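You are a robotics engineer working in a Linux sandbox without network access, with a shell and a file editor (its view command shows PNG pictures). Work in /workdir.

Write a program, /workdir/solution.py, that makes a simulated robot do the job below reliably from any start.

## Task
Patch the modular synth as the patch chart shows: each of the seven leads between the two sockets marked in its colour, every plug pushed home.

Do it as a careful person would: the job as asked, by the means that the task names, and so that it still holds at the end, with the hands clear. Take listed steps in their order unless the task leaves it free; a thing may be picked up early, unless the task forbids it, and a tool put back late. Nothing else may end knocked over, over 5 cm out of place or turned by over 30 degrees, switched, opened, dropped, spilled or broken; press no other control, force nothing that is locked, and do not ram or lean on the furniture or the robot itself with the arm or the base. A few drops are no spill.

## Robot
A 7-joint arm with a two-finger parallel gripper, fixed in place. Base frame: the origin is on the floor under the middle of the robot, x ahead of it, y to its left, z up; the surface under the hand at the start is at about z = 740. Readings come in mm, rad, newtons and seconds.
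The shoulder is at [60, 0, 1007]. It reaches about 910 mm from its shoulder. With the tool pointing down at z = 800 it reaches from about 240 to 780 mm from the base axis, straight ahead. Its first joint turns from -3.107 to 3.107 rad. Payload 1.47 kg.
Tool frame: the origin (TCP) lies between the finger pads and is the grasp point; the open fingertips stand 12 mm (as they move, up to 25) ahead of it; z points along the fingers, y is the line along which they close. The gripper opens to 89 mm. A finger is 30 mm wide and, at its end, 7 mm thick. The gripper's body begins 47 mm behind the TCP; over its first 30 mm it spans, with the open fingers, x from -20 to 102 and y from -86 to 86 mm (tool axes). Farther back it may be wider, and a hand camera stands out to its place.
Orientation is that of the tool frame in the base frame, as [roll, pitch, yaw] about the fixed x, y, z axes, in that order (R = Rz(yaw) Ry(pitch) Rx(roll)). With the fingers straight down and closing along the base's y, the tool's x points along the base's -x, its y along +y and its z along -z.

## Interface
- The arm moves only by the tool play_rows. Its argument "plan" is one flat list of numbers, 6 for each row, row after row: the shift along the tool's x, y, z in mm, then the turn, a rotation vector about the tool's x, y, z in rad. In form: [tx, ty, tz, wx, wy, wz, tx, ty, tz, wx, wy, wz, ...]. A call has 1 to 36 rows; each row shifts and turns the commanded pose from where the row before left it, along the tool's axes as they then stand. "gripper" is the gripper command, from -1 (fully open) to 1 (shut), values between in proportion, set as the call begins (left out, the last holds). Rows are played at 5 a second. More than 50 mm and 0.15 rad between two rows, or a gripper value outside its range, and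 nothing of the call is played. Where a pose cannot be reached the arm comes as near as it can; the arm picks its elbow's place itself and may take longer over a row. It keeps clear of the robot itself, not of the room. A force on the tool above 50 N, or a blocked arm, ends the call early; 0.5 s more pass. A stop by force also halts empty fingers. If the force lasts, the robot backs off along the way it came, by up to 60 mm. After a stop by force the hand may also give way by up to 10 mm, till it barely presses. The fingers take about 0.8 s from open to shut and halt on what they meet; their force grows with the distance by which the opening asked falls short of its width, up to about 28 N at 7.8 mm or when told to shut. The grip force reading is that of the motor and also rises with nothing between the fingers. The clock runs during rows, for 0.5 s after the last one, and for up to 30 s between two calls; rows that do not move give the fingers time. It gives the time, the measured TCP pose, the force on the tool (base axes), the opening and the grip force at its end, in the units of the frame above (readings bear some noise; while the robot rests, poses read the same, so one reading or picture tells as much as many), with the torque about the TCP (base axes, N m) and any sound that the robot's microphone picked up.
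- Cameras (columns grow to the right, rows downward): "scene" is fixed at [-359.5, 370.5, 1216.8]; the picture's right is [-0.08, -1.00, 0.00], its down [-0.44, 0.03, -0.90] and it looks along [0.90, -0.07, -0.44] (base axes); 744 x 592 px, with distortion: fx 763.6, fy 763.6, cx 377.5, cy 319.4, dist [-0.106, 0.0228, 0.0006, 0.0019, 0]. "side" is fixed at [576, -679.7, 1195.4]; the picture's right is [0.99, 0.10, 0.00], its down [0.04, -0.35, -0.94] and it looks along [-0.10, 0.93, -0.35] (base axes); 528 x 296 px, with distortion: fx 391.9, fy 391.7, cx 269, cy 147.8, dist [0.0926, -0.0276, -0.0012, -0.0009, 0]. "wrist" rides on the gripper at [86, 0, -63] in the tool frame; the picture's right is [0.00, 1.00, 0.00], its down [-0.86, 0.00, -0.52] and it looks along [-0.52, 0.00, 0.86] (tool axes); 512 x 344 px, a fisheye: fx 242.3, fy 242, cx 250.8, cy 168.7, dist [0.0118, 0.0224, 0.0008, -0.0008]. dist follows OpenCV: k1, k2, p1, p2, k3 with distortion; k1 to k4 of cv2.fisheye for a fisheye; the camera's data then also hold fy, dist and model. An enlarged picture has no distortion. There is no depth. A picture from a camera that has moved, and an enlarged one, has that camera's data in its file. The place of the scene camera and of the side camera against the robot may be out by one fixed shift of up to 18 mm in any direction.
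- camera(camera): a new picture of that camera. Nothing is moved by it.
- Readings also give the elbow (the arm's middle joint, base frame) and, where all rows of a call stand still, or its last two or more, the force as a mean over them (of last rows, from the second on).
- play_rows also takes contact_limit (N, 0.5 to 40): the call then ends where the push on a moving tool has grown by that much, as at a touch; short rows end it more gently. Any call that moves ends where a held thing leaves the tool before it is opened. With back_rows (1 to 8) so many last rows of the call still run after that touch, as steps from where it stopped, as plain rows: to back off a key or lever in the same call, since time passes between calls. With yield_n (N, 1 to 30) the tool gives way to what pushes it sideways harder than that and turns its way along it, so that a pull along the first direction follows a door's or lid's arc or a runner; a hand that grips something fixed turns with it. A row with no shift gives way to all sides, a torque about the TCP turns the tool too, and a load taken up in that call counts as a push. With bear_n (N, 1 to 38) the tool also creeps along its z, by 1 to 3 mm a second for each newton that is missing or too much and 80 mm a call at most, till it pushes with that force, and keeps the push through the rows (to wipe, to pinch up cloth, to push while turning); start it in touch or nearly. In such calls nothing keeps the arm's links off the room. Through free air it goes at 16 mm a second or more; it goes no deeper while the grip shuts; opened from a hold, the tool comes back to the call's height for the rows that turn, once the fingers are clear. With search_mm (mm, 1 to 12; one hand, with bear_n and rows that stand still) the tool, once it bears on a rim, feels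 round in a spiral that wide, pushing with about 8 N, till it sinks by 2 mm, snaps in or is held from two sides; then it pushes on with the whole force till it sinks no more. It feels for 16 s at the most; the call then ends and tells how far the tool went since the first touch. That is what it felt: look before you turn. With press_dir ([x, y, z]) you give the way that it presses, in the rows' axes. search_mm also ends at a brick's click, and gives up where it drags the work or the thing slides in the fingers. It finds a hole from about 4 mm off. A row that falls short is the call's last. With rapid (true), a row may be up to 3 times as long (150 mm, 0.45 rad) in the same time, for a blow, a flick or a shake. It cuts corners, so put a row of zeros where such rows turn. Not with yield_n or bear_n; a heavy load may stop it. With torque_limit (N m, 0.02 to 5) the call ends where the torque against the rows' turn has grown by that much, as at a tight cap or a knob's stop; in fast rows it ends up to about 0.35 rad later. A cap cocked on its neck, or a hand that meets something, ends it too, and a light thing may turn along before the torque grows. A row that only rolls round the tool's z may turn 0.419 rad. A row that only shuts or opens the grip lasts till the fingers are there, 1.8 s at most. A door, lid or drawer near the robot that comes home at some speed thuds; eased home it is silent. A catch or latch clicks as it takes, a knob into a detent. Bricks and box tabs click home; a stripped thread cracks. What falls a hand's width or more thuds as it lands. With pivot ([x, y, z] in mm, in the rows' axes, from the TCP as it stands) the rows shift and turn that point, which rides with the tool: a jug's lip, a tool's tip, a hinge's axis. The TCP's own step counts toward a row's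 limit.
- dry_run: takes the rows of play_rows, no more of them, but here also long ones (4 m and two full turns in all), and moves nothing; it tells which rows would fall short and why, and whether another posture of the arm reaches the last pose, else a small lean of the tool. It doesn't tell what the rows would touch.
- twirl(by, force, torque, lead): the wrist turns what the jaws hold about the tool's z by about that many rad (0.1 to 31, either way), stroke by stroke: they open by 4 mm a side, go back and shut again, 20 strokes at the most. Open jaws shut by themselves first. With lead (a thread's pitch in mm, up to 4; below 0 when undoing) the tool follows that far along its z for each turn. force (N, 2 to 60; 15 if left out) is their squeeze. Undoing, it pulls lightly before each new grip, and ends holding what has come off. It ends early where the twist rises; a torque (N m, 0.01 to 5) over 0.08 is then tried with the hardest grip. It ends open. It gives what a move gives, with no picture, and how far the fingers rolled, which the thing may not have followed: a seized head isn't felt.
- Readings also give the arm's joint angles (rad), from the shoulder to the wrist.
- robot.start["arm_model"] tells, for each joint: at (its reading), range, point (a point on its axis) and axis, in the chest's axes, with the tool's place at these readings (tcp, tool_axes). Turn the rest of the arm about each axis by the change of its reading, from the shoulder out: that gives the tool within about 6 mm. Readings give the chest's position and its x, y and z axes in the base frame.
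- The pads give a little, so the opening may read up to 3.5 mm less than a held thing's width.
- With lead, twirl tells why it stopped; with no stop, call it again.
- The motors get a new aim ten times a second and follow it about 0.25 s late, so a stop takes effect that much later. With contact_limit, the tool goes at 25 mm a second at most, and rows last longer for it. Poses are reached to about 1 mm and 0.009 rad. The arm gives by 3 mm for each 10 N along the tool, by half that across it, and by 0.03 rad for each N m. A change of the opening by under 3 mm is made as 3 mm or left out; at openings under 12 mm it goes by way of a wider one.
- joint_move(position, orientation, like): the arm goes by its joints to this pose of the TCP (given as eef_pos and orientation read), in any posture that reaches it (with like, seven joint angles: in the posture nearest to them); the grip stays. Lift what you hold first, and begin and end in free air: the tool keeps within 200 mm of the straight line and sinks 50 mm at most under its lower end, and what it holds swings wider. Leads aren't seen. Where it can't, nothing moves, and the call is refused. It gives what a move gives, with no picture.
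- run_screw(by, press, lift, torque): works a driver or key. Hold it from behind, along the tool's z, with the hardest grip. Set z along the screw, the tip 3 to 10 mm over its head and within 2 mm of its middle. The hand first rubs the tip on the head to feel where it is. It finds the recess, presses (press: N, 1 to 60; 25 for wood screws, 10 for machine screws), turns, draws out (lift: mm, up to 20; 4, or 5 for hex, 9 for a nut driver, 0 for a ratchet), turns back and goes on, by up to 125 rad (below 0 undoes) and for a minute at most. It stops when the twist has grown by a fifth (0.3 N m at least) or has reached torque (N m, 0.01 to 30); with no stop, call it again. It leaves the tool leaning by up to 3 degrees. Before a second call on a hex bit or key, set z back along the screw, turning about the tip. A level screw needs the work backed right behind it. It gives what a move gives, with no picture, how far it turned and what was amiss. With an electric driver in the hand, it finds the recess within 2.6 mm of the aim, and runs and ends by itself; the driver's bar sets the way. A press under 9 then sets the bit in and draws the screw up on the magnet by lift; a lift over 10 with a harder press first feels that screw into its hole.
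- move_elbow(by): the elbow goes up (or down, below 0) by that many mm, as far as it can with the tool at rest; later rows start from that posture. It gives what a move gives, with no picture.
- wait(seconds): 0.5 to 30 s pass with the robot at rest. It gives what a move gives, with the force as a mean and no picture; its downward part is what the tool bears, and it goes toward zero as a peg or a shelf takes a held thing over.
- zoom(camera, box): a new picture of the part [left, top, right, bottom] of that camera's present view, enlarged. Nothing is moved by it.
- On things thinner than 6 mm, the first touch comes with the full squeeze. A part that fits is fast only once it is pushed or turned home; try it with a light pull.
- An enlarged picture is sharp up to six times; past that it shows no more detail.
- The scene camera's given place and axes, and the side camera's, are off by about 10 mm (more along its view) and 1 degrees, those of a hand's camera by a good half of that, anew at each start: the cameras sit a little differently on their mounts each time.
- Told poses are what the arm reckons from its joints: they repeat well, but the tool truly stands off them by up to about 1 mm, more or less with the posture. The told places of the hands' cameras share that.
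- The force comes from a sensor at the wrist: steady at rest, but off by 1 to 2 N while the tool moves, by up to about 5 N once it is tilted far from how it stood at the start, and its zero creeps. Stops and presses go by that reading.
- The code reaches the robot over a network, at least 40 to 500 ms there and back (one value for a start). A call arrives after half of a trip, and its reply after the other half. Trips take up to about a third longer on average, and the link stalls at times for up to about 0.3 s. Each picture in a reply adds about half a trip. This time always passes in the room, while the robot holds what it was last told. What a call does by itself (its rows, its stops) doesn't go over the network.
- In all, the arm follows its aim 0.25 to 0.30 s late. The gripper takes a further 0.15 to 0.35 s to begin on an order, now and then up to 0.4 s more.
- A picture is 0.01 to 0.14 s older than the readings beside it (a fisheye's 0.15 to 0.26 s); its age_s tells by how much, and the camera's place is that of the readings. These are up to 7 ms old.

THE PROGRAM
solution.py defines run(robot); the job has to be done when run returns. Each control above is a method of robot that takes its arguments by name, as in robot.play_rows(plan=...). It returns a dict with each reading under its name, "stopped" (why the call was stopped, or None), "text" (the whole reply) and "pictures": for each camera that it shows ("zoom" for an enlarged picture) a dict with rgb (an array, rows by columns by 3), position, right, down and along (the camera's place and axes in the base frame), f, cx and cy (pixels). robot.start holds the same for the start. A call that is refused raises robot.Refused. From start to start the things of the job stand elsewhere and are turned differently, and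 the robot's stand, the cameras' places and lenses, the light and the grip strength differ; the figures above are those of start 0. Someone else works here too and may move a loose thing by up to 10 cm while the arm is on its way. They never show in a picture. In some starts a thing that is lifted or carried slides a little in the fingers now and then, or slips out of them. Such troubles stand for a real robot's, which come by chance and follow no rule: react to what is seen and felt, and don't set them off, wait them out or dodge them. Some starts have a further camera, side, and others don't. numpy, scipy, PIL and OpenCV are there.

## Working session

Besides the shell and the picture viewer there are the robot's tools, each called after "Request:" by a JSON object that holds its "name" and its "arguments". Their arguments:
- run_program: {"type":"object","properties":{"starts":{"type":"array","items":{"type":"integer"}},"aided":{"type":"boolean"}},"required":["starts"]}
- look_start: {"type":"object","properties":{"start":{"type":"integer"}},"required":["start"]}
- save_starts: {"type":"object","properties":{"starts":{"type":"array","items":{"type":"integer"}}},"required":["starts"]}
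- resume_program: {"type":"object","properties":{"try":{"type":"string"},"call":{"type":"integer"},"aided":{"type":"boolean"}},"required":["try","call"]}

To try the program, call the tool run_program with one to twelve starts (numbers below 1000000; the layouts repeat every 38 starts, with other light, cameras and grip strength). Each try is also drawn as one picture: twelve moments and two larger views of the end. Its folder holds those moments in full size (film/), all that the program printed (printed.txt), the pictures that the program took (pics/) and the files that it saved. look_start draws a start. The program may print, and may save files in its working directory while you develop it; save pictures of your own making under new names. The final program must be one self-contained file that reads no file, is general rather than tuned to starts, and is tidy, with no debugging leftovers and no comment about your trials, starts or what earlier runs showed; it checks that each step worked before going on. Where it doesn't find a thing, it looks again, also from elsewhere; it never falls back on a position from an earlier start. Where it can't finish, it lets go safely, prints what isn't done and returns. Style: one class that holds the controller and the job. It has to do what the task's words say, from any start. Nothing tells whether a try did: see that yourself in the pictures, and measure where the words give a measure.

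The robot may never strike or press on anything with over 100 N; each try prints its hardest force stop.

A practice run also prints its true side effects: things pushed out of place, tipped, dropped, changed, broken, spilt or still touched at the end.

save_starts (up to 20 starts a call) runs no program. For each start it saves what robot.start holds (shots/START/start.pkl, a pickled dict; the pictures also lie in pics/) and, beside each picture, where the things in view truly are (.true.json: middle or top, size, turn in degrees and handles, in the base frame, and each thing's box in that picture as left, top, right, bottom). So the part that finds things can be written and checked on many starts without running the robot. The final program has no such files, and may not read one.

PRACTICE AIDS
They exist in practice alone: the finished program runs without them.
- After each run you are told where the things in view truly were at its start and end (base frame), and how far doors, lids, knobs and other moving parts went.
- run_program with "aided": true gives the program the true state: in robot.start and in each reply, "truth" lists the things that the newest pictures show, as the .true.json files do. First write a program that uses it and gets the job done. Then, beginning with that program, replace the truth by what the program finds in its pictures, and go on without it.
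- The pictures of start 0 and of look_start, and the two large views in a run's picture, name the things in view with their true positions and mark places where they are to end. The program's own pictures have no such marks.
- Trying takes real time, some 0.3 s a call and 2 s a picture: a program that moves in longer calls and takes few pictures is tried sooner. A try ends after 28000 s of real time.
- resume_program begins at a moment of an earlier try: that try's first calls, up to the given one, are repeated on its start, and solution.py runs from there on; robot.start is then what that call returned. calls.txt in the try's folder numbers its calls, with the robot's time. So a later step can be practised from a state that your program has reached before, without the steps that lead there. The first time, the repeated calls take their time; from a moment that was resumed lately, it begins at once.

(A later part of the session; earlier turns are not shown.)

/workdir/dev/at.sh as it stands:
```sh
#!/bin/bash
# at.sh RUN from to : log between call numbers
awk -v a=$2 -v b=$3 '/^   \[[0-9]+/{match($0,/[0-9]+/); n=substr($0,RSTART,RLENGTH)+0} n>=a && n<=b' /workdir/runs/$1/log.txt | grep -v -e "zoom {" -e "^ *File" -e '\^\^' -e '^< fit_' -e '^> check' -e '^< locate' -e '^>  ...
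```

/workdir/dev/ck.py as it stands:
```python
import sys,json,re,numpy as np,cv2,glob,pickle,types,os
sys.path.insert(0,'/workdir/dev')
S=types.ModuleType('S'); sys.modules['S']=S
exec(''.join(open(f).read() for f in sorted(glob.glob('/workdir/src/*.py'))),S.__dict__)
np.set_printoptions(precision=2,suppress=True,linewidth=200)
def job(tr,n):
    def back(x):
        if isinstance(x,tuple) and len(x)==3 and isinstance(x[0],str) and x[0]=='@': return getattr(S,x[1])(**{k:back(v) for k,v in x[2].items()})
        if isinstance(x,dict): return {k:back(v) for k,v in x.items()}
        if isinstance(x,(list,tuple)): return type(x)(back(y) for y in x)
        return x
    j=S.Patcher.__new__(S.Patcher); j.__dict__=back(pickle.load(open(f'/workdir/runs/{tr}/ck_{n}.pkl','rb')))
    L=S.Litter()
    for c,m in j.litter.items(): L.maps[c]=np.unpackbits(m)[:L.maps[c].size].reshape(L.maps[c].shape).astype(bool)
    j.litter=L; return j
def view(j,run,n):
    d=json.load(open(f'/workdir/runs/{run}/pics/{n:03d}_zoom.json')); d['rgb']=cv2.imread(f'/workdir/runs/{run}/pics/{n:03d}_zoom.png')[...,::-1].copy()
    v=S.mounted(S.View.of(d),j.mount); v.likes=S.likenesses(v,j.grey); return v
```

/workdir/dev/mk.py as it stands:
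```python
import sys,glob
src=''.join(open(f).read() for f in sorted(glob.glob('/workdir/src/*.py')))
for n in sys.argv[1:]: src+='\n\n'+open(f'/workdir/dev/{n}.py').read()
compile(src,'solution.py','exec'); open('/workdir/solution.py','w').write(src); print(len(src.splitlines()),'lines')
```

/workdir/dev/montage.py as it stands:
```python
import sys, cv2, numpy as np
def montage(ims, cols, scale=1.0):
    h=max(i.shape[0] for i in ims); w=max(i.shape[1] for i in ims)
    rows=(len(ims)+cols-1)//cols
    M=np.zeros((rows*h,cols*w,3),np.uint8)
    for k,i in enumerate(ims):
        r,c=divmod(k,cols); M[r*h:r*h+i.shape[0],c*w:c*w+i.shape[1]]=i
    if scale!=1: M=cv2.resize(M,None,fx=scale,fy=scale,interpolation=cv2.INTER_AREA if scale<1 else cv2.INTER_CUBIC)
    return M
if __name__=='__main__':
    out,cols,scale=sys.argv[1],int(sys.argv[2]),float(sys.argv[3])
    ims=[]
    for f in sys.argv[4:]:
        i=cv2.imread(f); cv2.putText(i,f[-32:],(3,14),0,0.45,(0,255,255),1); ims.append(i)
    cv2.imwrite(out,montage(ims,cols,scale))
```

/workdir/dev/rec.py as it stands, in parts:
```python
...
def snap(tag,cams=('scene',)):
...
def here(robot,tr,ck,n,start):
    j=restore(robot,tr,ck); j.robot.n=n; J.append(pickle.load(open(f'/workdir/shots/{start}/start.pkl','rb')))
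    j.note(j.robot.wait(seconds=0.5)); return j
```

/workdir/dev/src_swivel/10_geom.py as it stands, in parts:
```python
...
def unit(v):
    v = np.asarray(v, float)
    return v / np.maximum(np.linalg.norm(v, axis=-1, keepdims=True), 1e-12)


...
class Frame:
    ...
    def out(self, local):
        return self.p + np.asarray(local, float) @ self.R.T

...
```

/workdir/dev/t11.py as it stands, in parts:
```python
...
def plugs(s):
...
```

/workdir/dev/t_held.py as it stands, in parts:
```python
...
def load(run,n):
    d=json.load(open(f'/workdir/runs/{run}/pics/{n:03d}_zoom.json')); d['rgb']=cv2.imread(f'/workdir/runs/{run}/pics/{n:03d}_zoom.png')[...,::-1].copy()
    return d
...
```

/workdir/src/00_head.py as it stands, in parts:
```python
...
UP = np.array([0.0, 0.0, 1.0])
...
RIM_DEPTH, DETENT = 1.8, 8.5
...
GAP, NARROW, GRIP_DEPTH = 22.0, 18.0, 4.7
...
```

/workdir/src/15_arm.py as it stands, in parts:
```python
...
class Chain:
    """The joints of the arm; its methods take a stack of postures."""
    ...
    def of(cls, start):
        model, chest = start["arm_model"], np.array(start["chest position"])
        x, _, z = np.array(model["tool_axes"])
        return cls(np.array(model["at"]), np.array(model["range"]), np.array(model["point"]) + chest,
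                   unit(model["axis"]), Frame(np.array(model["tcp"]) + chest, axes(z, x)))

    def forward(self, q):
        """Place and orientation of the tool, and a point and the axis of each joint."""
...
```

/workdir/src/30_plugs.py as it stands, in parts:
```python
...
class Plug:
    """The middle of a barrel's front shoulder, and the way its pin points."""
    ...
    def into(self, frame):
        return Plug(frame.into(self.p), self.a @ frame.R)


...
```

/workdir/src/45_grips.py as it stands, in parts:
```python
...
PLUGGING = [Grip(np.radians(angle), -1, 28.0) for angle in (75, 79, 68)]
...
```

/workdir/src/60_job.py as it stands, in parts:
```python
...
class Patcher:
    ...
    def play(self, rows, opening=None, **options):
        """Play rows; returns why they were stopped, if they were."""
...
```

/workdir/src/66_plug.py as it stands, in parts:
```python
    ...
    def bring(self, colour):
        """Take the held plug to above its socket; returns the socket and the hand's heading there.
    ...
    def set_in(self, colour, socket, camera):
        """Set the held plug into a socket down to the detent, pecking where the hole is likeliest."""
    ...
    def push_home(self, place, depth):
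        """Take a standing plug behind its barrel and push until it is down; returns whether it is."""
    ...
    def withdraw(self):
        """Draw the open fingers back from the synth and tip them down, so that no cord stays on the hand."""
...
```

View /workdir/dev/out/m.jpg

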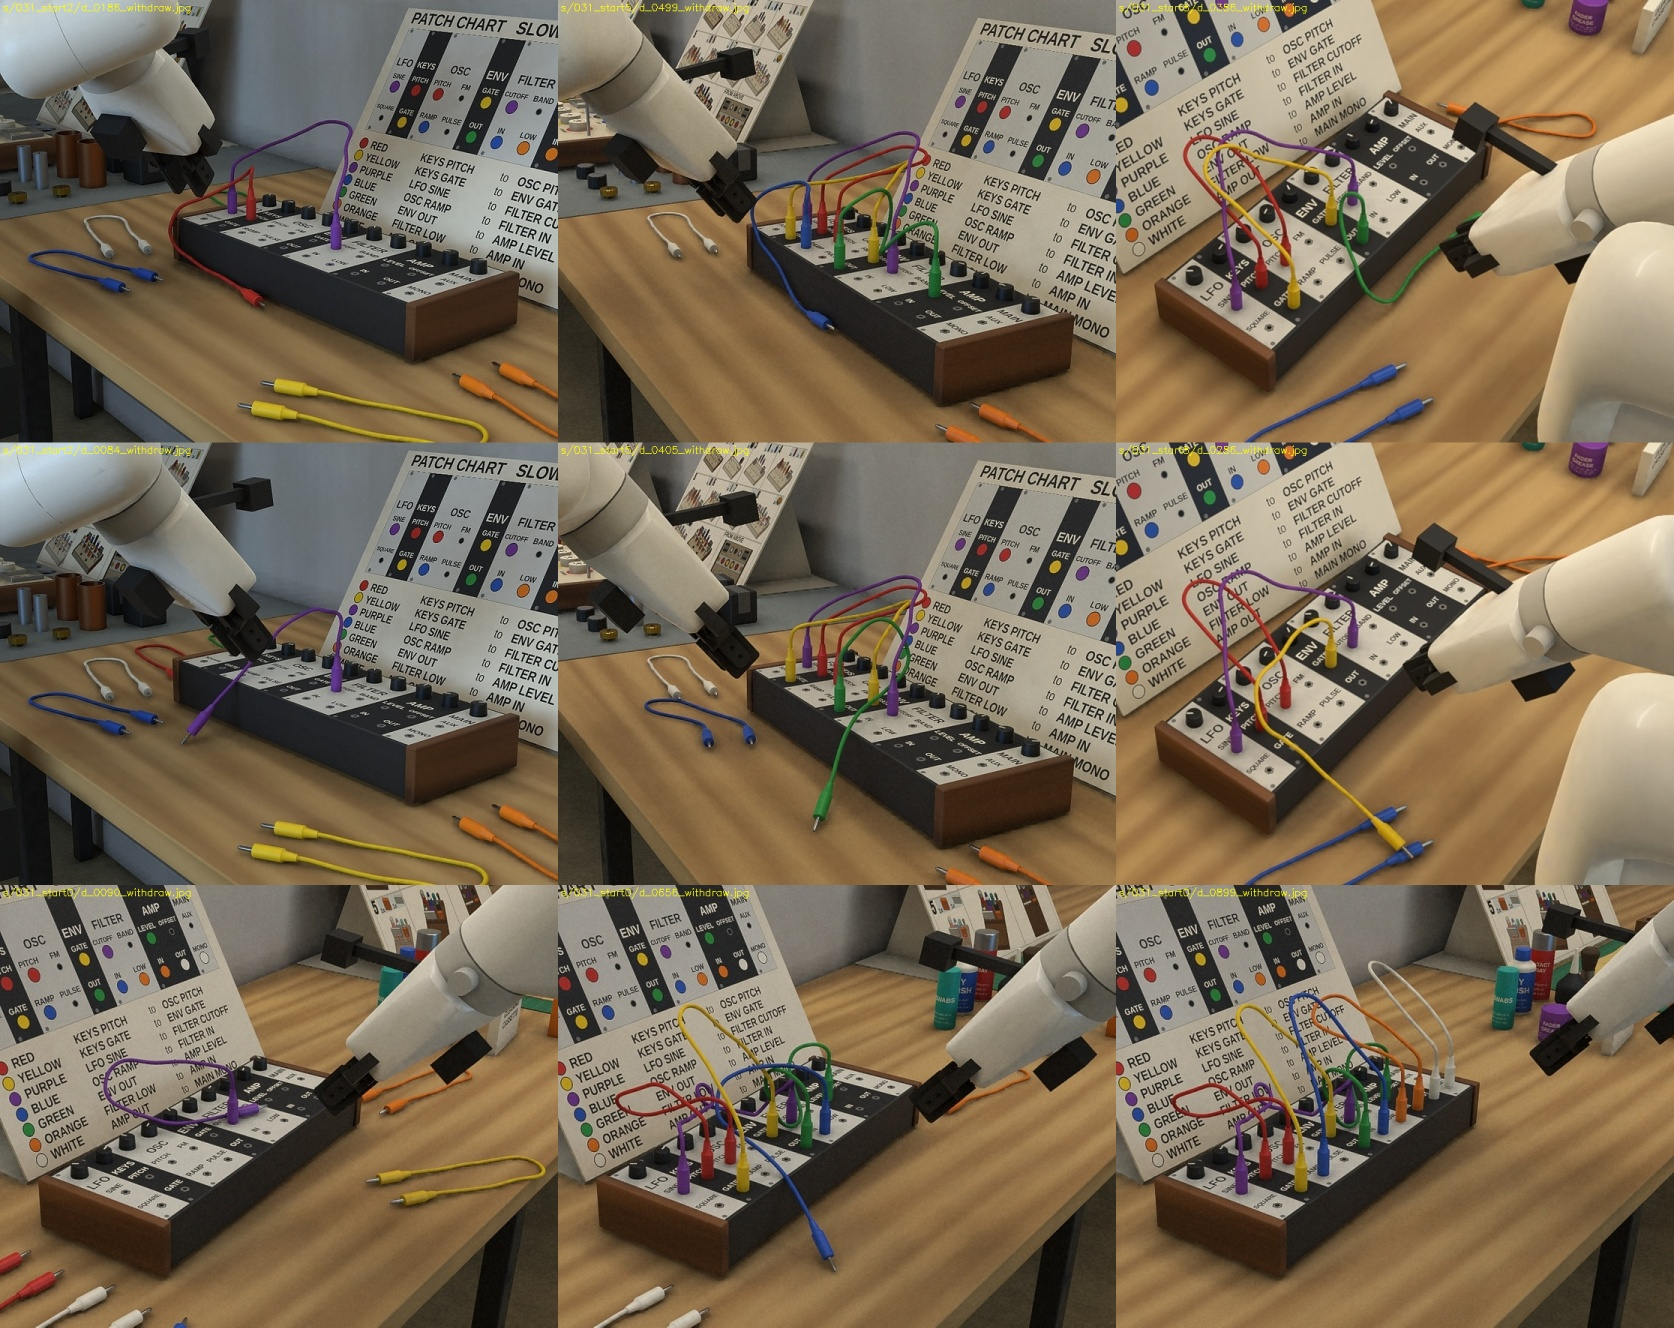

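```bash
cd /workdir/dev && cat > t16.py <<'EOF'
from t11 import *
num=r'[-\d. e]+'
def arr(s): return np.array(s.split(),float)
for run in sorted(glob.glob(f'/workdir/runs/{sys.argv[1]}_*')):
    run=run.split('/')[-1]; txt=open(f'/workdir/runs/{run}/log.txt').read(); st=int(run.split('start')[1])%38
    ck=int(re.search(r'CK (\d+) prepared',txt).group(1)); j=job(run,ck); sy=j.room.synth; P=plugs(st); out=[]
    for m in re.finditer(rf'> lay_out (\w+ )?\[({num})\] \[({num})\]',txt):
        land,pl=sy.into(arr(m.group(2))),sy.into(arr(m.group(3))); way=np.sign(land[0]-pl[0])
        g=list(re.finditer(rf'> grasp (\w+) Plug\(\[({num})\],\[({num})\]',txt[:m.start()]))[-1]
        c,p,a=g.group(1),arr(g.group(2)),arr(g.group(3)); T=sorted(P.get(c,[]),key=lambda t:np.linalg.norm(t.p-p))
        if len(T)<2: out.append(f'{c} ?'); continue
        true=np.sign((T[-1].p-p)@np.cross(UP,a))
        out.append(f"{c} {way:+.0f} {'ok' if true==way else 'WRONG'}{'(moved)' if np.linalg.norm(T[0].p-p)>12 else ''}")
    print(run,out)
EOF
python3 t16.py 031
```

```text
031_start0 ['purple -1 ok', 'red +1 ok', 'yellow -1 ok', 'green +1 ok', 'blue -1 ok', 'orange ?', 'white ?']
031_start1 ['purple -1 ok(moved)', 'red +1 ok']
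031_start12 ['purple -1 ok', 'purple -1 ok(moved)']
031_start14 ['purple -1 ok', 'red +1 ok', 'yellow -1 ok']
031_start2 ['purple -1 ok', 'red +1 ok']
031_start3 ['purple -1 ok', 'red +1 ok', 'yellow -1 ok', 'green +1 ok', 'blue -1 ok', 'orange ?', 'white ?']
031_start5 ['purple -1 ok', 'red +1 ok', 'yellow -1 ok', 'green +1 ok', 'blue +1 ok']
031_start8 ['purple -1 ok', 'red +1 ok', 'yellow -1 ok', 'green +1 ok']
```

```bash
cd /workdir && Q=1 dev/at.sh 031_start2 150 168 | sed 's/ F=[^]]*\] w=[0-9.]*//'; echo; Q=1 dev/at.sh 031_start5 465 482 | sed 's/ F=[^]]*\] w=[0-9.]*//'; echo; Q=1 dev/at.sh 031_start8 352 369 | sed 's/ F=[^]]*\] w=[0-9.]*//'; echo;  Q=1 dev/at.sh 031_start5 369 388 | sed 's/ F=[^]]*\] w=[0-9.]*//'
```

```text
> bring red
 [151] r 2 p=[468.4 142.3 822.6] q=[0.4 0.2 -0.0 2.2 -0.3 0.9 -0.8] 
< check_held True held Plug([-14.61 0.22 29.13],[-0.97 -0.01 0.25])
> approach_to [1,1]
< approach_to [0.40,[-1.06 0.9 0.35 2.77 -1.01 -1.29 -0.59]]
> lay_out [ 278.73 -147.67 739.72] [481.29 -16.29 792.72] [[ 0.89 0.39 -0.24]
 [ 0.38 -0.92 -0.1 ]
 [-0.26 0. -0.97]]
> hoist
 [153] jm p=[467.5 135.8 1092.6] q=[0.4 -0.1 -0.0 1.8 -0.0 1.5 -1.1] 
 [154] jm p=[467.4 136.0 1109.6] q=[0.4 -0.2 -0.0 1.8 -0.0 1.5 -1.1] 
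 [155] jm p=[323.9 127.6 1110.3] q=[0.4 -0.6 0.0 2.2 0.0 1.6 -1.0] 
 [156] jm p=[294.5 -93.9 1108.4] q=[-0.3 -0.6 0.0 2.2 -0.1 1.8 -0.9] 
 [157] jm p=[288.1 -144.4 1109.1] q=[-0.4 -0.5 0.0 2.1 -0.2 1.7 -0.8] 
 [158] jm p=[308.4 -131.3 998.9] q=[-0.4 -0.5 0.0 2.4 -0.2 1.4 -0.7] 
 [159] jm p=[368.5 -92.5 934.3] q=[-0.2 -0.3 0.0 2.4 -0.1 1.2 -0.5] 
 [160] jm p=[360.3 -20.3 901.7] q=[-0.0 -0.3 0.0 2.5 -0.1 1.2 -0.3] 
 [161] jm p=[384.2 -29.1 895.6] q=[-0.2 -0.7 0.3 3.0 -0.5 0.5 -0.4] 
 [162] jm p=[412.5 -40.6 897.3] q=[-0.8 -0.2 0.1 3.1 -1.1 -0.8 -0.4] 
 [163] jm p=[426.8 -40.0 884.7] q=[-1.1 0.6 0.2 2.9 -1.2 -1.3 -0.4] 
 [164] r 4 p=[457.6 -25.9 849.9] q=[-1.0 0.8 0.3 2.8 -1.0 -1.3 -0.5] 
< bring [[1,1],0.40]
> set_in red [1,1] 0.40
< check_held True held Plug([-14.13 0.55 28.58],[-0.97 -0. 0.25])
 [166] r 3 p=[458.3 -26.3 837.9] q=[-1.0 0.8 0.3 2.8 -1.0 -1.3 -0.5] 
> find_socket [1,1]
< find_socket [481.1 -16.49 792.72]
< check_held True held Plug([-14.13 0.64 28.58],[-0.97 -0. 0.25])

> bring blue
 [466] r 2 p=[356.8 -16.8 823.6] q=[0.0 -0.2 0.1 2.7 -0.4 0.8 -0.9] 
< check_held True held Plug([-12.98 0.11 28.09],[-0.97 -0. 0.23])
> approach_to [0,2]
< approach_to [0.19,[-1.37 1.05 0.46 2.89 -0.94 -1.31 -0.86]]
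> lay_out [ 280.96 -186.16 740.31] [450. -64.11 793.31] [[ 0.95 0.19 -0.25]
 [ 0.18 -0.98 -0.05]
 [-0.26 0. -0.97]]
> hoist
 [468] jm p=[355.2 -22.9 1039.3] q=[-0.0 -0.6 0.0 2.3 -0.1 1.4 -1.2] 
 [469] jm p=[354.6 -24.4 1110.1] q=[-0.1 -0.6 0.0 2.2 0.0 1.6 -1.4] 
 [470] jm p=[290.0 -183.5 1109.3] q=[-0.5 -0.4 0.0 2.0 -0.2 1.7 -0.7] 
 [471] jm p=[306.3 -171.8 998.9] q=[-0.5 -0.4 0.0 2.3 -0.2 1.4 -0.6] 
 [472] jm p=[357.0 -135.2 934.3] q=[-0.4 -0.3 0.0 2.4 -0.1 1.2 -0.5] 
 [473] jm p=[367.9 -62.4 902.4] q=[-0.2 -0.2 0.0 2.5 -0.1 1.2 -0.3] 
 [474] jm p=[377.9 -66.2 895.7] q=[-0.3 -0.7 0.3 3.0 -0.5 0.5 -0.4] 
 [475] jm p=[406.8 -91.3 922.0] q=[-0.9 -0.4 0.1 3.1 -1.1 -0.7 -0.5] 
 [476] joint_move REFUSED it found no way there; nothing [-1.3 0.7 0.3 3. -1.1 -1.4 -0.6]
 [476] r 8 p=[393.3 -75.2 886.3] q=[-1.0 0.6 0.1 3.0 -1.0 -1.5 -0.5] 
 [477] r 4 p=[427.5 -67.8 847.9] q=[-0.9 0.8 0.2 2.9 -0.9 -1.6 -0.5] 
< bring [[0,2],0.19]
> set_in blue [0,2] 0.19
< check_held True held Plug([-12.62 0.44 27.69],[-0.97 0. 0.23])
 [479] r 3 p=[426.5 -68.2 837.6] q=[-0.9 0.9 0.2 2.9 -0.9 -1.6 -0.6] 
> find_socket [0,2]
< find_socket [449.22 -64.63 793.31]
< check_held True held Plug([-12.55 0.29 27.65],[-0.97 0. 0.23])
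 [482] r 3 p=[426.0 -68.9 828.2] q=[-1.0 0.9 0.2 2.9 -0.9 -1.6 -0.6] 

> bring green
 [353] r 2 p=[590.0 98.0 823.4] q=[0.3 0.4 -0.1 1.9 -0.3 0.8 -1.3] 
< check_held True held Plug([-13.05 0.05 28.39],[-0.96 -0.01 0.26])
> approach_to [0,4]
< approach_to [0.01,[-1.43 0.91 0.4 2.79 -0.92 -1.29 -0.63]]
> lay_out [ 282.64 -285.46 740.35] [ 452.46 -164.51 793.35] [[ 0.97 0.01 -0.26]
 [ 0.01 -1. -0. ]
 [-0.26 0. -0.97]]
> hoist
 [355] jm p=[591.9 91.6 1091.8] q=[0.2 0.2 0.0 1.4 -0.0 1.5 -1.6] 
 [356] jm p=[591.8 90.9 1109.7] q=[0.2 0.2 0.0 1.3 -0.0 1.6 -1.6] 
 [357] jm p=[355.5 90.3 1109.7] q=[0.3 -0.5 -0.0 2.1 -0.0 1.6 -1.5] 
 [358] jm p=[340.6 90.6 1109.4] q=[0.3 -0.6 0.0 2.2 0.0 1.6 -1.5] 
 [359] jm p=[309.6 -144.9 1108.7] q=[-0.4 -0.4 -0.0 2.0 -0.1 1.8 -1.0] 
 [360] jm p=[291.1 -285.4 1108.1] q=[-0.7 -0.2 -0.0 1.8 -0.2 1.7 -0.8] 
 [361] jm p=[308.0 -272.6 998.1] q=[-0.7 -0.2 -0.0 2.1 -0.2 1.4 -0.7] 
 [362] jm p=[359.3 -236.3 933.4] q=[-0.6 -0.1 0.1 2.2 -0.1 1.2 -0.5] 
 [363] jm p=[370.6 -163.7 902.2] q=[-0.4 -0.1 -0.0 2.3 -0.1 1.2 -0.4] 
 [364] jm p=[370.2 -163.5 888.7] q=[-0.7 -0.6 0.3 3.0 -0.7 0.2 -0.4] 
 [365] jm p=[369.2 -164.4 879.7] q=[-1.2 0.1 0.1 3.1 -1.1 -1.0 -0.4] 
 [366] jm p=[368.9 -164.6 872.2] q=[-1.5 0.6 0.2 3.0 -1.2 -1.3 -0.5] 
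 [367] r 4 p=[429.6 -163.2 849.2] q=[-1.4 0.8 0.4 2.8 -0.9 -1.3 -0.5] 
< bring [[0,4],0.01]
> set_in green [0,4] 0.01
< check_held True held Plug([-12.44 0.28 27.91],[-0.96 -0. 0.26])
 [369] r 3 p=[429.7 -164.0 837.7] q=[-1.4 0.8 0.4 2.8 -0.9 -1.3 -0.5] 
> find_socket [0,4]

> bring green
 [370] r 2 p=[592.7 145.3 822.9] q=[0.4 0.5 -0.1 1.9 -0.3 0.9 -1.3] 
< check_held True held Plug([-13.79 -0.02 28.99],[-0.96 -0.01 0.27])
> approach_to [0,4]
< approach_to [0.01,[-1.46 0.98 0.49 2.86 -0.84 -1.31 -0.78]]
> lay_out [ 281.8 -256.16 740.31] [ 450.84 -134.11 793.31] [[ 0.97 0.01 -0.26]
 [ 0.01 -1. -0. ]
 [-0.26 -0. -0.97]]
> hoist
 [372] jm p=[594.1 139.0 1091.8] q=[0.3 0.3 -0.0 1.3 -0.0 1.6 -1.6] 
 [373] jm p=[594.8 138.4 1109.0] q=[0.3 0.3 -0.0 1.3 0.0 1.6 -1.6] 
 [374] jm p=[367.7 135.8 1108.4] q=[0.4 -0.4 -0.0 2.1 -0.0 1.6 -1.4] 
 [375] jm p=[335.2 135.3 1109.2] q=[0.4 -0.6 0.0 2.1 0.0 1.6 -1.4] 
 [376] jm p=[309.9 -84.2 1108.6] q=[-0.2 -0.5 0.0 2.1 -0.1 1.8 -1.0] 
 [377] jm p=[290.6 -255.8 1108.4] q=[-0.7 -0.3 0.0 1.9 -0.2 1.7 -0.7] 
 [378] jm p=[307.4 -243.2 998.2] q=[-0.7 -0.3 0.0 2.2 -0.2 1.4 -0.6] 
 [379] jm p=[357.8 -206.4 933.4] q=[-0.6 -0.1 0.1 2.3 -0.1 1.2 -0.5] 
 [380] jm p=[369.2 -134.2 901.8] q=[-0.4 -0.2 0.0 2.4 -0.1 1.2 -0.3] 
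 [381] jm p=[368.6 -133.7 890.6] q=[-0.5 -0.6 0.3 3.0 -0.5 0.4 -0.4] 
 [382] jm p=[382.8 -153.3 905.2] q=[-1.1 -0.3 0.1 3.1 -1.0 -0.7 -0.5] 
 [383] joint_move REFUSED it found no way there; nothing [-1.5 0.7 0.3 3. -1.1 -1.3 -0.6]
 [383] r 7 p=[367.8 -137.5 875.5] q=[-1.2 0.6 0.1 3.0 -1.0 -1.4 -0.5] 
 [384] r 4 p=[425.8 -134.6 848.1] q=[-1.1 0.8 0.3 2.9 -0.8 -1.5 -0.5] 
< bring [[0,4],0.01]
> set_in green [0,4] 0.01
< check_held True held Plug([-13.96 0.32 29.13],[-0.97 -0. 0.25])
 [386] r 3 p=[427.4 -133.4 839.7] q=[-1.1 0.8 0.3 2.9 -0.8 -1.5 -0.5] 
> find_socket [0,4]
< find_socket [ 450.2 -134.52 793.31]
< check_held True held Plug([-13.97 0.43 29. ],[-0.97 0. 0.25])
```

```bash
cd /workdir && grep -n "^CK" runs/031_start2/log.txt; grep -A3 "> grasp red" runs/031_start2/log.txt | head -5; grep "> close_on red" runs/031_start2/log.txt | head -1
cat > dev/e13.py <<'EOF'
def run(robot):
    j=here(robot,'031_start2',131,150,2)
    j.held=Plug(np.array([-14.6,0.2,29.1]),unit([-.97,0,.25])); j.grip=PLUGGING[0]
    j.litter.bends_left=lambda *a: True
    hop=j.hop
    def h(*a):
        r=hop(*a)
        if r and j.tool.p[2]<1120 and j.tool.p[1]<0: snap('hop')
        return r
    j.hop=h
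    socket,camera=j.bring('red'); snap('bring')
    place=j.set_in('red',socket,camera); snap('set')
    j.held=None; j.play([np.zeros(6)]*3,opening=NARROW); snap('open')
    j.push_home(place,DETENT); snap('push'); j.room.plugs+=(socket,)
    j.withdraw(); snap('end')
EOF
python3 dev/mk.py rec e13
```

```text
52:CK 34 prepared
231:CK 131 purple
657:CK 381 red
> grasp red Plug([464.4  117.79 745.37],[-0.15 -0.99  0.  ]) Grip(75,-1,28,0)
   [143 t=210.3] play_rows 1  p=[468.9, 148.8, 823.2] F=[-0.1, -0.3, -0.1] w=22.0 q=[0.5, 0.2, -0.0, 2.2, -0.3, 0.9, -0.8]   
   [144] zoom {'camera': 'wrist', 'box': [184, 132, 305, 217]}
< fit_plug [Plug([464.51 117.31 745.73],[-0.16 -0.99  0.02]),0.89]
--
> close_on red Plug([-13.25  -0.    28.22],[-0.97 -0.    0.25]) Grip(75,-1,28,0)
1838 lines
```

Request:
{"name": "resume_program", "arguments": {"try": "031_start2", "call": 150}}

```text
start 2: the program ran to its end; ended at 276 s after 51 calls; force stops 0; side effects: none; picture: runs/036_start2/film.png
truly, at the start (base frame, mm): red patch lead middle [503.0, 220.0, 742.0]; red patch plug middle [466.0, 127.0, 745.0], turned 174.0 degrees; red patch plug middle [510.0, 121.0, 745.0], turned 174.0 degrees; yellow patch lead middle [351.0, -404.0, 742.0]; yellow patch plug middle [281.0, -333.0, 745.0], turned -146.0 degrees; yellow patch plug middle [319.0, -310.0, 745.0], turned -145.0 degrees; purple patch lead middle [605.0, -468.0, 742.0]; purple patch plug middle [563.0, -378.0, 745.0], turned -165.0 degrees; purple patch plug middle [606.0, -369.0, 745.0], turned -164.0 degrees; blue patch lead middle [319.0, 95.0, 742.0]; blue patch plug middle [320.0, -4.0, 745.0], turned -164.0 degrees; blue patch plug middle [362.0, 5.0, 745.0], turned -165.0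 degrees; green patch lead middle [615.0, 213.0, 742.0]; green patch plug middle [577.0, 121.0, 745.0], turned 174.0 degrees; green patch plug middle [620.0, 114.0, 745.0], turned 174.0 degrees; orange patch lead middle [456.0, -494.0, 742.0]
truly, at the end (base frame, mm): red patch lead middle [487.0, -68.0, 814.0]; red patch plug middle [481.0, -17.0, 803.0], turned -157.0 degrees; red patch plug middle [373.0, -75.0, 757.0], turned -149.0 degrees; yellow patch lead middle [351.0, -404.0, 742.0]; yellow patch plug middle [281.0, -333.0, 745.0], turned -146.0 degrees; yellow patch plug middle [319.0, -310.0, 745.0], turned -145.0 degrees; purple patch lead middle [522.0, -69.0, 871.0]; purple patch plug middle [489.0, -157.0, 803.0], turned 5.0 degrees; purple patch plug middle [479.0, 18.0, 803.0], turned -20.0 degrees; blue patch lead middle [320.0, 95.0, 742.0]; blue patch plug middle [319.0, -4.0, 745.0], turned -168.0 degrees; blue patch plug middle [362.0, 5.0, 745.0], turned -165.0 degrees; green patch lead middle [615.0, 213.0, 742.0]; green patch plug middle [577.0, 121.0, 745.0], turned 174.0 degrees; green patch plug middle [620.0, 114.0, 745.0], turned 174.0 degrees; orange patch lead middle [456.0, -494.0, 742.0]
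```

```bash
cd /workdir && python3 dev/montage.py dev/out/m.jpg 4 0.6 runs/036_start2/d_*.jpg
```

```text
(no output)
```

View /workdir/dev/out/m.jpg

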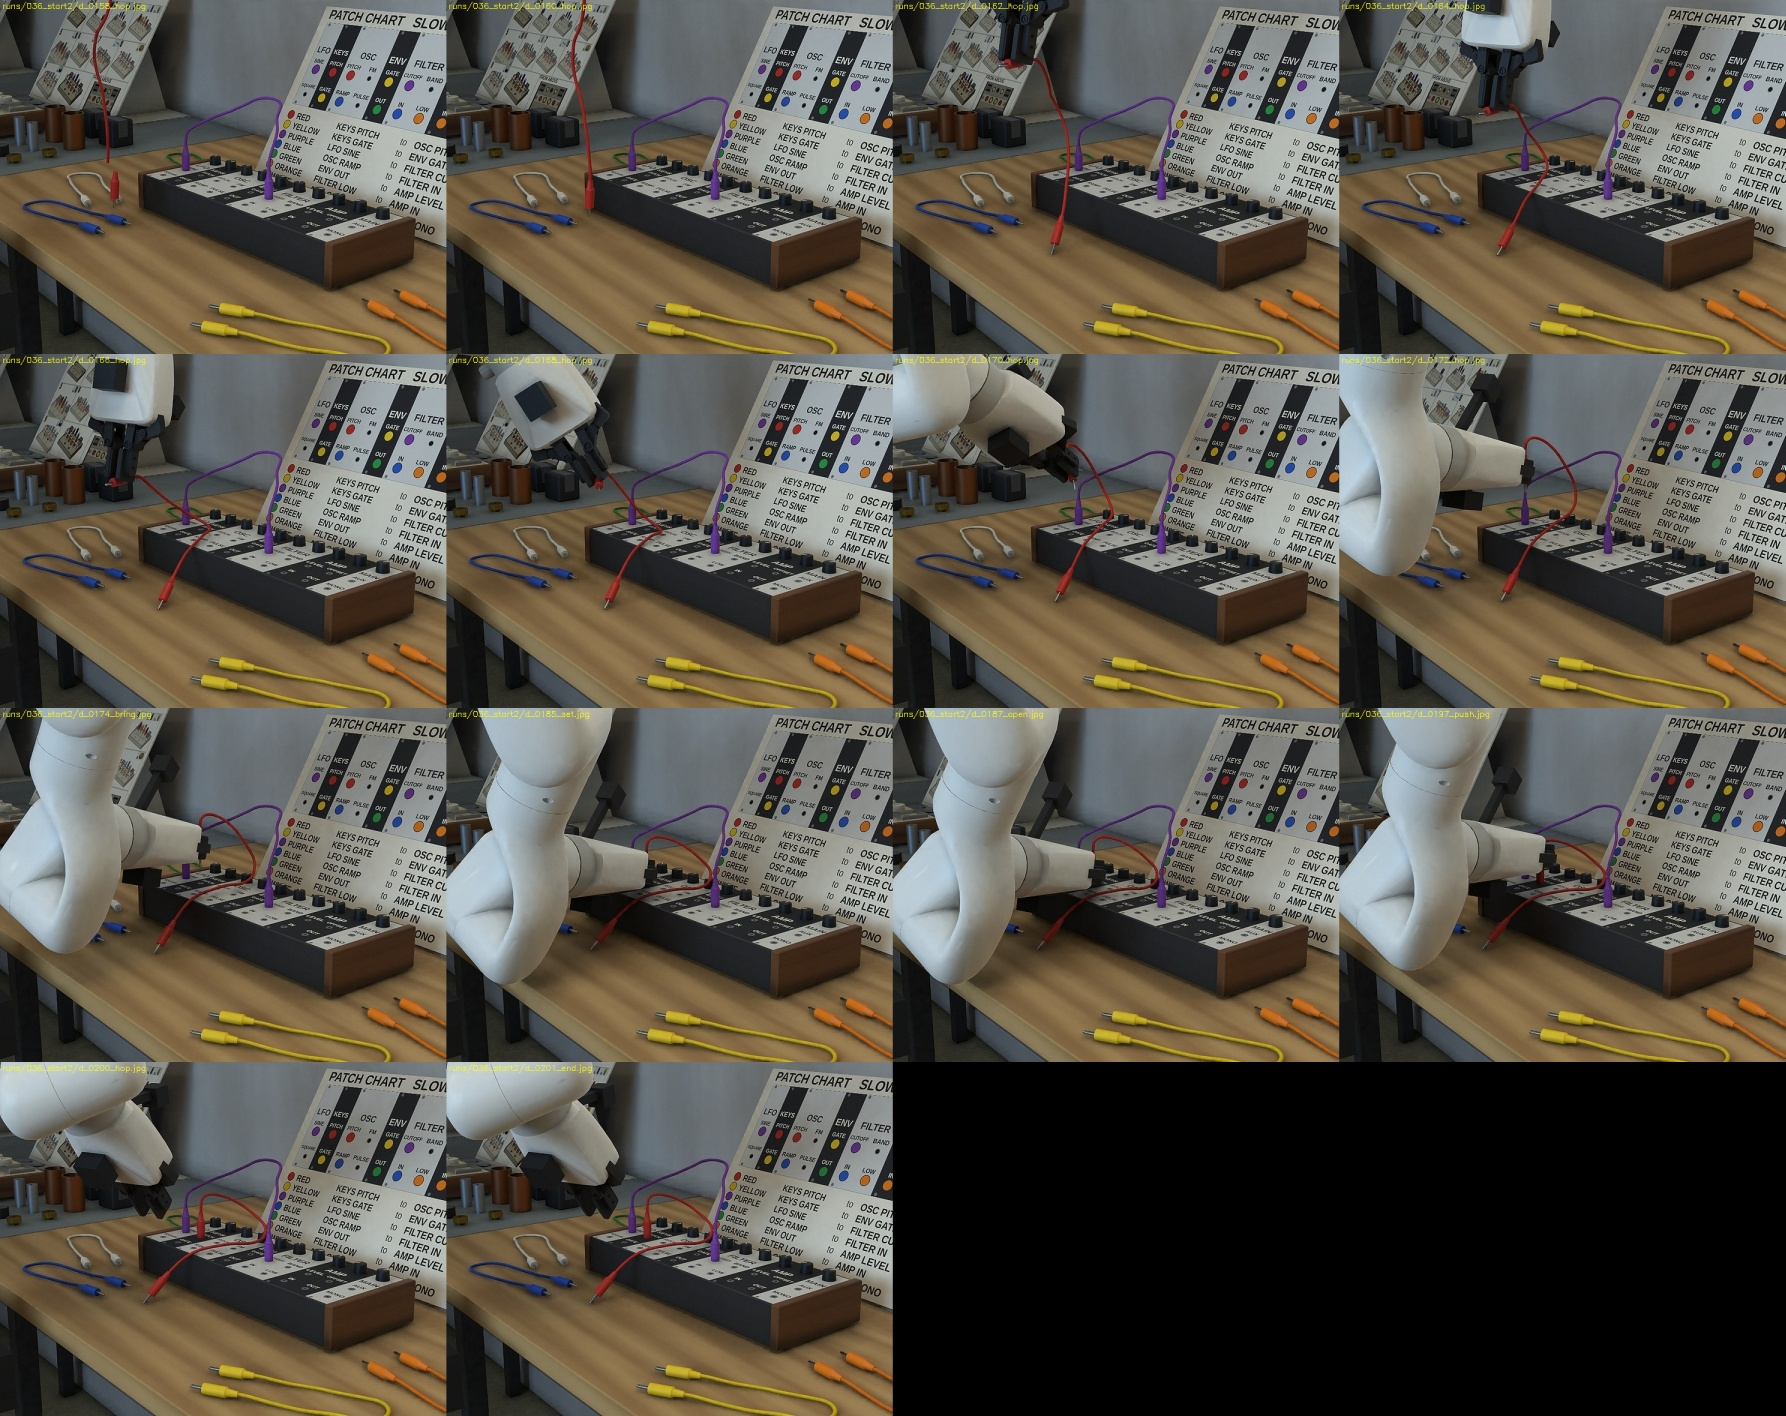

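```bash
cd /workdir/dev && cat > t17.py <<'EOF'
from ck import *
from S import *
ch=Chain.of(pickle.load(open('/workdir/shots/0/start.pkl','rb')))
A=[];Rf=[]
for f in sorted(glob.glob('/workdir/runs/0[23]*/log.txt')):
    w=20
    for line in open(f):
        m=re.search(r'REFUSED.*(\[[^]]*\])',line); a=re.search(r'w=(\S+) q=(\[[^]]*\])',line)
        if m:
            try: Rf.append((w,np.array(m.group(1)[1:-1].split(),float)))
            except: pass
        elif a:
            w=float(a.group(1))
            if 'joint_move' in line: A.append(eval(a.group(2)))
A=np.array(A); Rq=np.array([q for w,q in Rf if w>15 and len(q)==7]); Rh=np.array([q for w,q in Rf if w<15 and len(q)==7])
def feats(q):
    p,R,pts,sp=ch.forward(q); sh=pts[:,1]; t=np.linspace(0,1,8)[:,None,None]
    M=np.array([-120,150])
    up=sp[:,2]*np.sign(((pts[:,3]-sh)*sp[:,2]).sum(1))[:,None]
    d1=np.linalg.norm((sh+t*(pts[:,3]-sh))[...,:2]-M,axis=-1).min(0)
    d2=np.linalg.norm((sh+t*293*up)[...,:2]-M,axis=-1).min(0)
    d3=np.linalg.norm(pts[:,3,:2]-M,axis=-1)
    wr=np.hypot(*(pts[:,5,:2]-[60,0]).T)
    ws=np.linalg.norm(pts[:,5]-sh,axis=1)
    return np.column_stack([d1,d2,d3,wr,ws,pts[:,5,2]])
FA=feats(A); print(len(A),np.percentile(FA,[0,.2,1,3,10],axis=0).round())
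for k in np.argsort(FA[:,0])[:8]: print('acc',A[k],FA[k].round())
for k in np.argsort(FA[:,3])[:8]: print('acc',A[k],FA[k].round())
F=feats(Rq); seen=[]
for q,f in zip(Rq,F):
    if all(np.abs(q-s).max()>.35 for s in seen): seen.append(q); print('ref',q,f.round())
print(ch.points.round(),ch.limits)
for q4 in (2.6,2.8,3.0,3.16): print(q4,feats(np.array([[0,0,0,q4,0,0,0.]]))[0,4])
EOF
python3 t17.py
```

```text
2149 [[  55.   45.   61.   71.  151.  828.]
 [  75.   47.   76.   96.  151.  858.]
 [ 100.   72.  100.  127.  151.  872.]
 [ 113.   91.  113.  150.  181.  893.]
 [ 148.  120.  149.  179.  211. 1027.]]
acc [-0.4 -1.2  0.3  3.  -0.5  0.8  1.7] [  55.   69.   61.  108.  181. 1152.]
acc [-0.3 -1.2  0.4  3.  -0.6  0.9  1.6] [  73.   92.   80.  115.  181. 1147.]
acc [-0.3 -1.   0.3  2.9 -0.7  0.8  1.7] [  75.   90.   75.  140.  211. 1164.]
acc [-0.3 -1.   0.3  2.9 -0.7  0.8  1.6] [  75.   90.   75.  140.  211. 1164.]
acc [-0.3 -1.   0.3  2.9 -0.6  0.8  1.7] [  75.   90.   75.  140.  211. 1164.]
acc [-0.3 -1.   0.3  2.9 -0.5  0.9 -0.3] [  75.   90.   75.  140.  211. 1164.]
acc [-0.3 -0.6  1.2  2.5  1.   0.3  2.5] [  78.  104.   78.  303.  326. 1126.]
acc [-0.3 -0.8  0.3  2.7 -0.4  1.   1.8] [  85.   90.   85.  185.  269. 1203.]
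acc [-0.  -1.4  0.1  3.1 -0.7  0.6 -0.2] [ 148.  151.  176.   71.  151. 1141.]
acc [-0.2 -1.4  0.3  2.9 -0.8  1.   1.8] [ 101.  111.  121.   82.  211. 1201.]
acc [-0.1 -1.5 -0.5  3.1 -1.2  0.5 -0.5] [ 149.  132.  183.   88.  151. 1130.]
acc [ 0.4 -1.2 -0.1  2.8  2.4 -0.  -1. ] [ 211.  209.  259.   93.  240. 1229.]
acc [ 0.7 -1.2 -0.1  3.1  1.4 -1.3 -1.6] [ 231.  231.  318.   96.  151. 1124.]
acc [-0.1 -1.2  0.2  3.1 -0.6  0.6 -0.3] [ 125.  131.  135.   98.  151. 1122.]
acc [-0.1 -1.2  0.2  3.1 -0.6  0.6 -0.3] [ 125.  131.  135.   98.  151. 1122.]
acc [ 0.1 -1.2 -0.2  3.   0.5  0.6 -0.1] [ 174.  167.  200.  102.  181. 1157.]
ref [-0.6 -1.  -0.   2.6  0.   1.3 -0.2] [  27.   26.   27.  126.  298. 1277.]
ref [-0.6 -1.1  1.   3.   1.2  1.1  1.2] [  26.   24.   26.  167.  181. 1077.]
ref [-0.7 -1.2  1.1  3.1  1.3  1.2  1.6] [  42.    1.   57.  144.  151. 1051.]
ref [-0.5 -1.1  0.9  3.   1.1  1.   0.8] [  17.   46.   17.  161.  181. 1090.]
ref [-0.6 -1.6  0.5  3.   0.9  1.4  1.7] [  19.   29.   61.   90.  181. 1164.]
ref [ 0.2 -0.6  0.   2.7 -0.   0.8 -0.1] [ 184.  183.  184.  212.  269. 1173.]
ref [-1.3 -0.9 -0.2  2.9 -1.7 -1.   0.9] [ 123.  133.  123.  150.  211. 1155.]
ref [-1.1 -1.3 -0.3  3.1 -1.7 -0.7  1.1] [  80.   93.   93.   92.  151. 1128.]
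ref [-0.4 -1.2  0.3  2.7 -0.5  1.1  1.8] [  55.   69.   61.  111.  269. 1253.]
ref [-0.4 -1.3  0.3  3.1 -0.7  0.7  1.5] [  55.   71.   69.   91.  151. 1128.]
ref [-0.7 -0.9  0.3  2.9 -0.7  0.7  1.7] [  39.    5.   39.  154.  211. 1151.]
ref [-0.7 -1.2  0.2  3.1 -1.1  0.3  1.5] [  19.    1.   23.   98.  151. 1122.]
ref [-1.1 -0.8 -0.   3.  -1.6 -0.6  1. ] [ 101.   92.  101.  149.  181. 1110.]
ref [-0.3 -0.8  0.3  2.7 -0.4  1.   1.8] [  85.   90.   85.  185.  269. 1203.]
ref [-0.4 -0.8  0.2  2.8  0.2  0.9  2.5] [  76.   70.   76.  173.  240. 1173.]
ref [-0.6 -0.7  0.4  2.3 -0.2  1.2  2.2] [  81.   50.   81.  223.  380. 1314.]
ref [-1.  -0.8  0.4  2.8  0.4  0.9  2.5] [ 102.   71.  102.  183.  240. 1163.]
ref [-0.6 -0.8  0.1  2.9 -0.3  0.7 -0. ] [  62.   32.   62.  162.  211. 1142.]
ref [-1.4 -1.   0.4  3.  -2.  -0.5  1.5] [ 168.  152.  177.  137.  181. 1126.]
ref [-0.7 -1.   0.3  3.  -0.5  0.7  0.4] [  22.   12.   22.  132.  181. 1131.]
ref [-0.8 -0.5  0.2  2.7 -0.6  0.3  0.3] [ 142.   96.  142.  230.  269. 1148.]
ref [-0.7 -0.7  0.   2.8  0.   0.8 -0.4] [  86.   45.   86.  186.  240. 1159.]
ref [-0.4 -0.8 -0.   2.8  0.   0.9 -2.1] [  85.   70.   85.  170.  240. 1177.]
[[  60.   -0. 1007.]
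 [  60.   -0. 1007.]
 [  45.  -10. 1300.]
 [  89.   19. 1303.]
 [ 383.  210. 1284.]
 [ 383.  210. 1284.]
 [ 447.  252. 1187.]] [[-3.05  3.05]
 [-2.02  2.06]
 [-3.05  3.05]
 [-0.05  3.16]
 [-3.05  3.05]
 [-1.66  3.11]
 [-3.05  3.05]]
2.6 298.1278091987721
2.8 240.32284245986332
3.0 181.0419460358102
3.16 133.7791940965732
```

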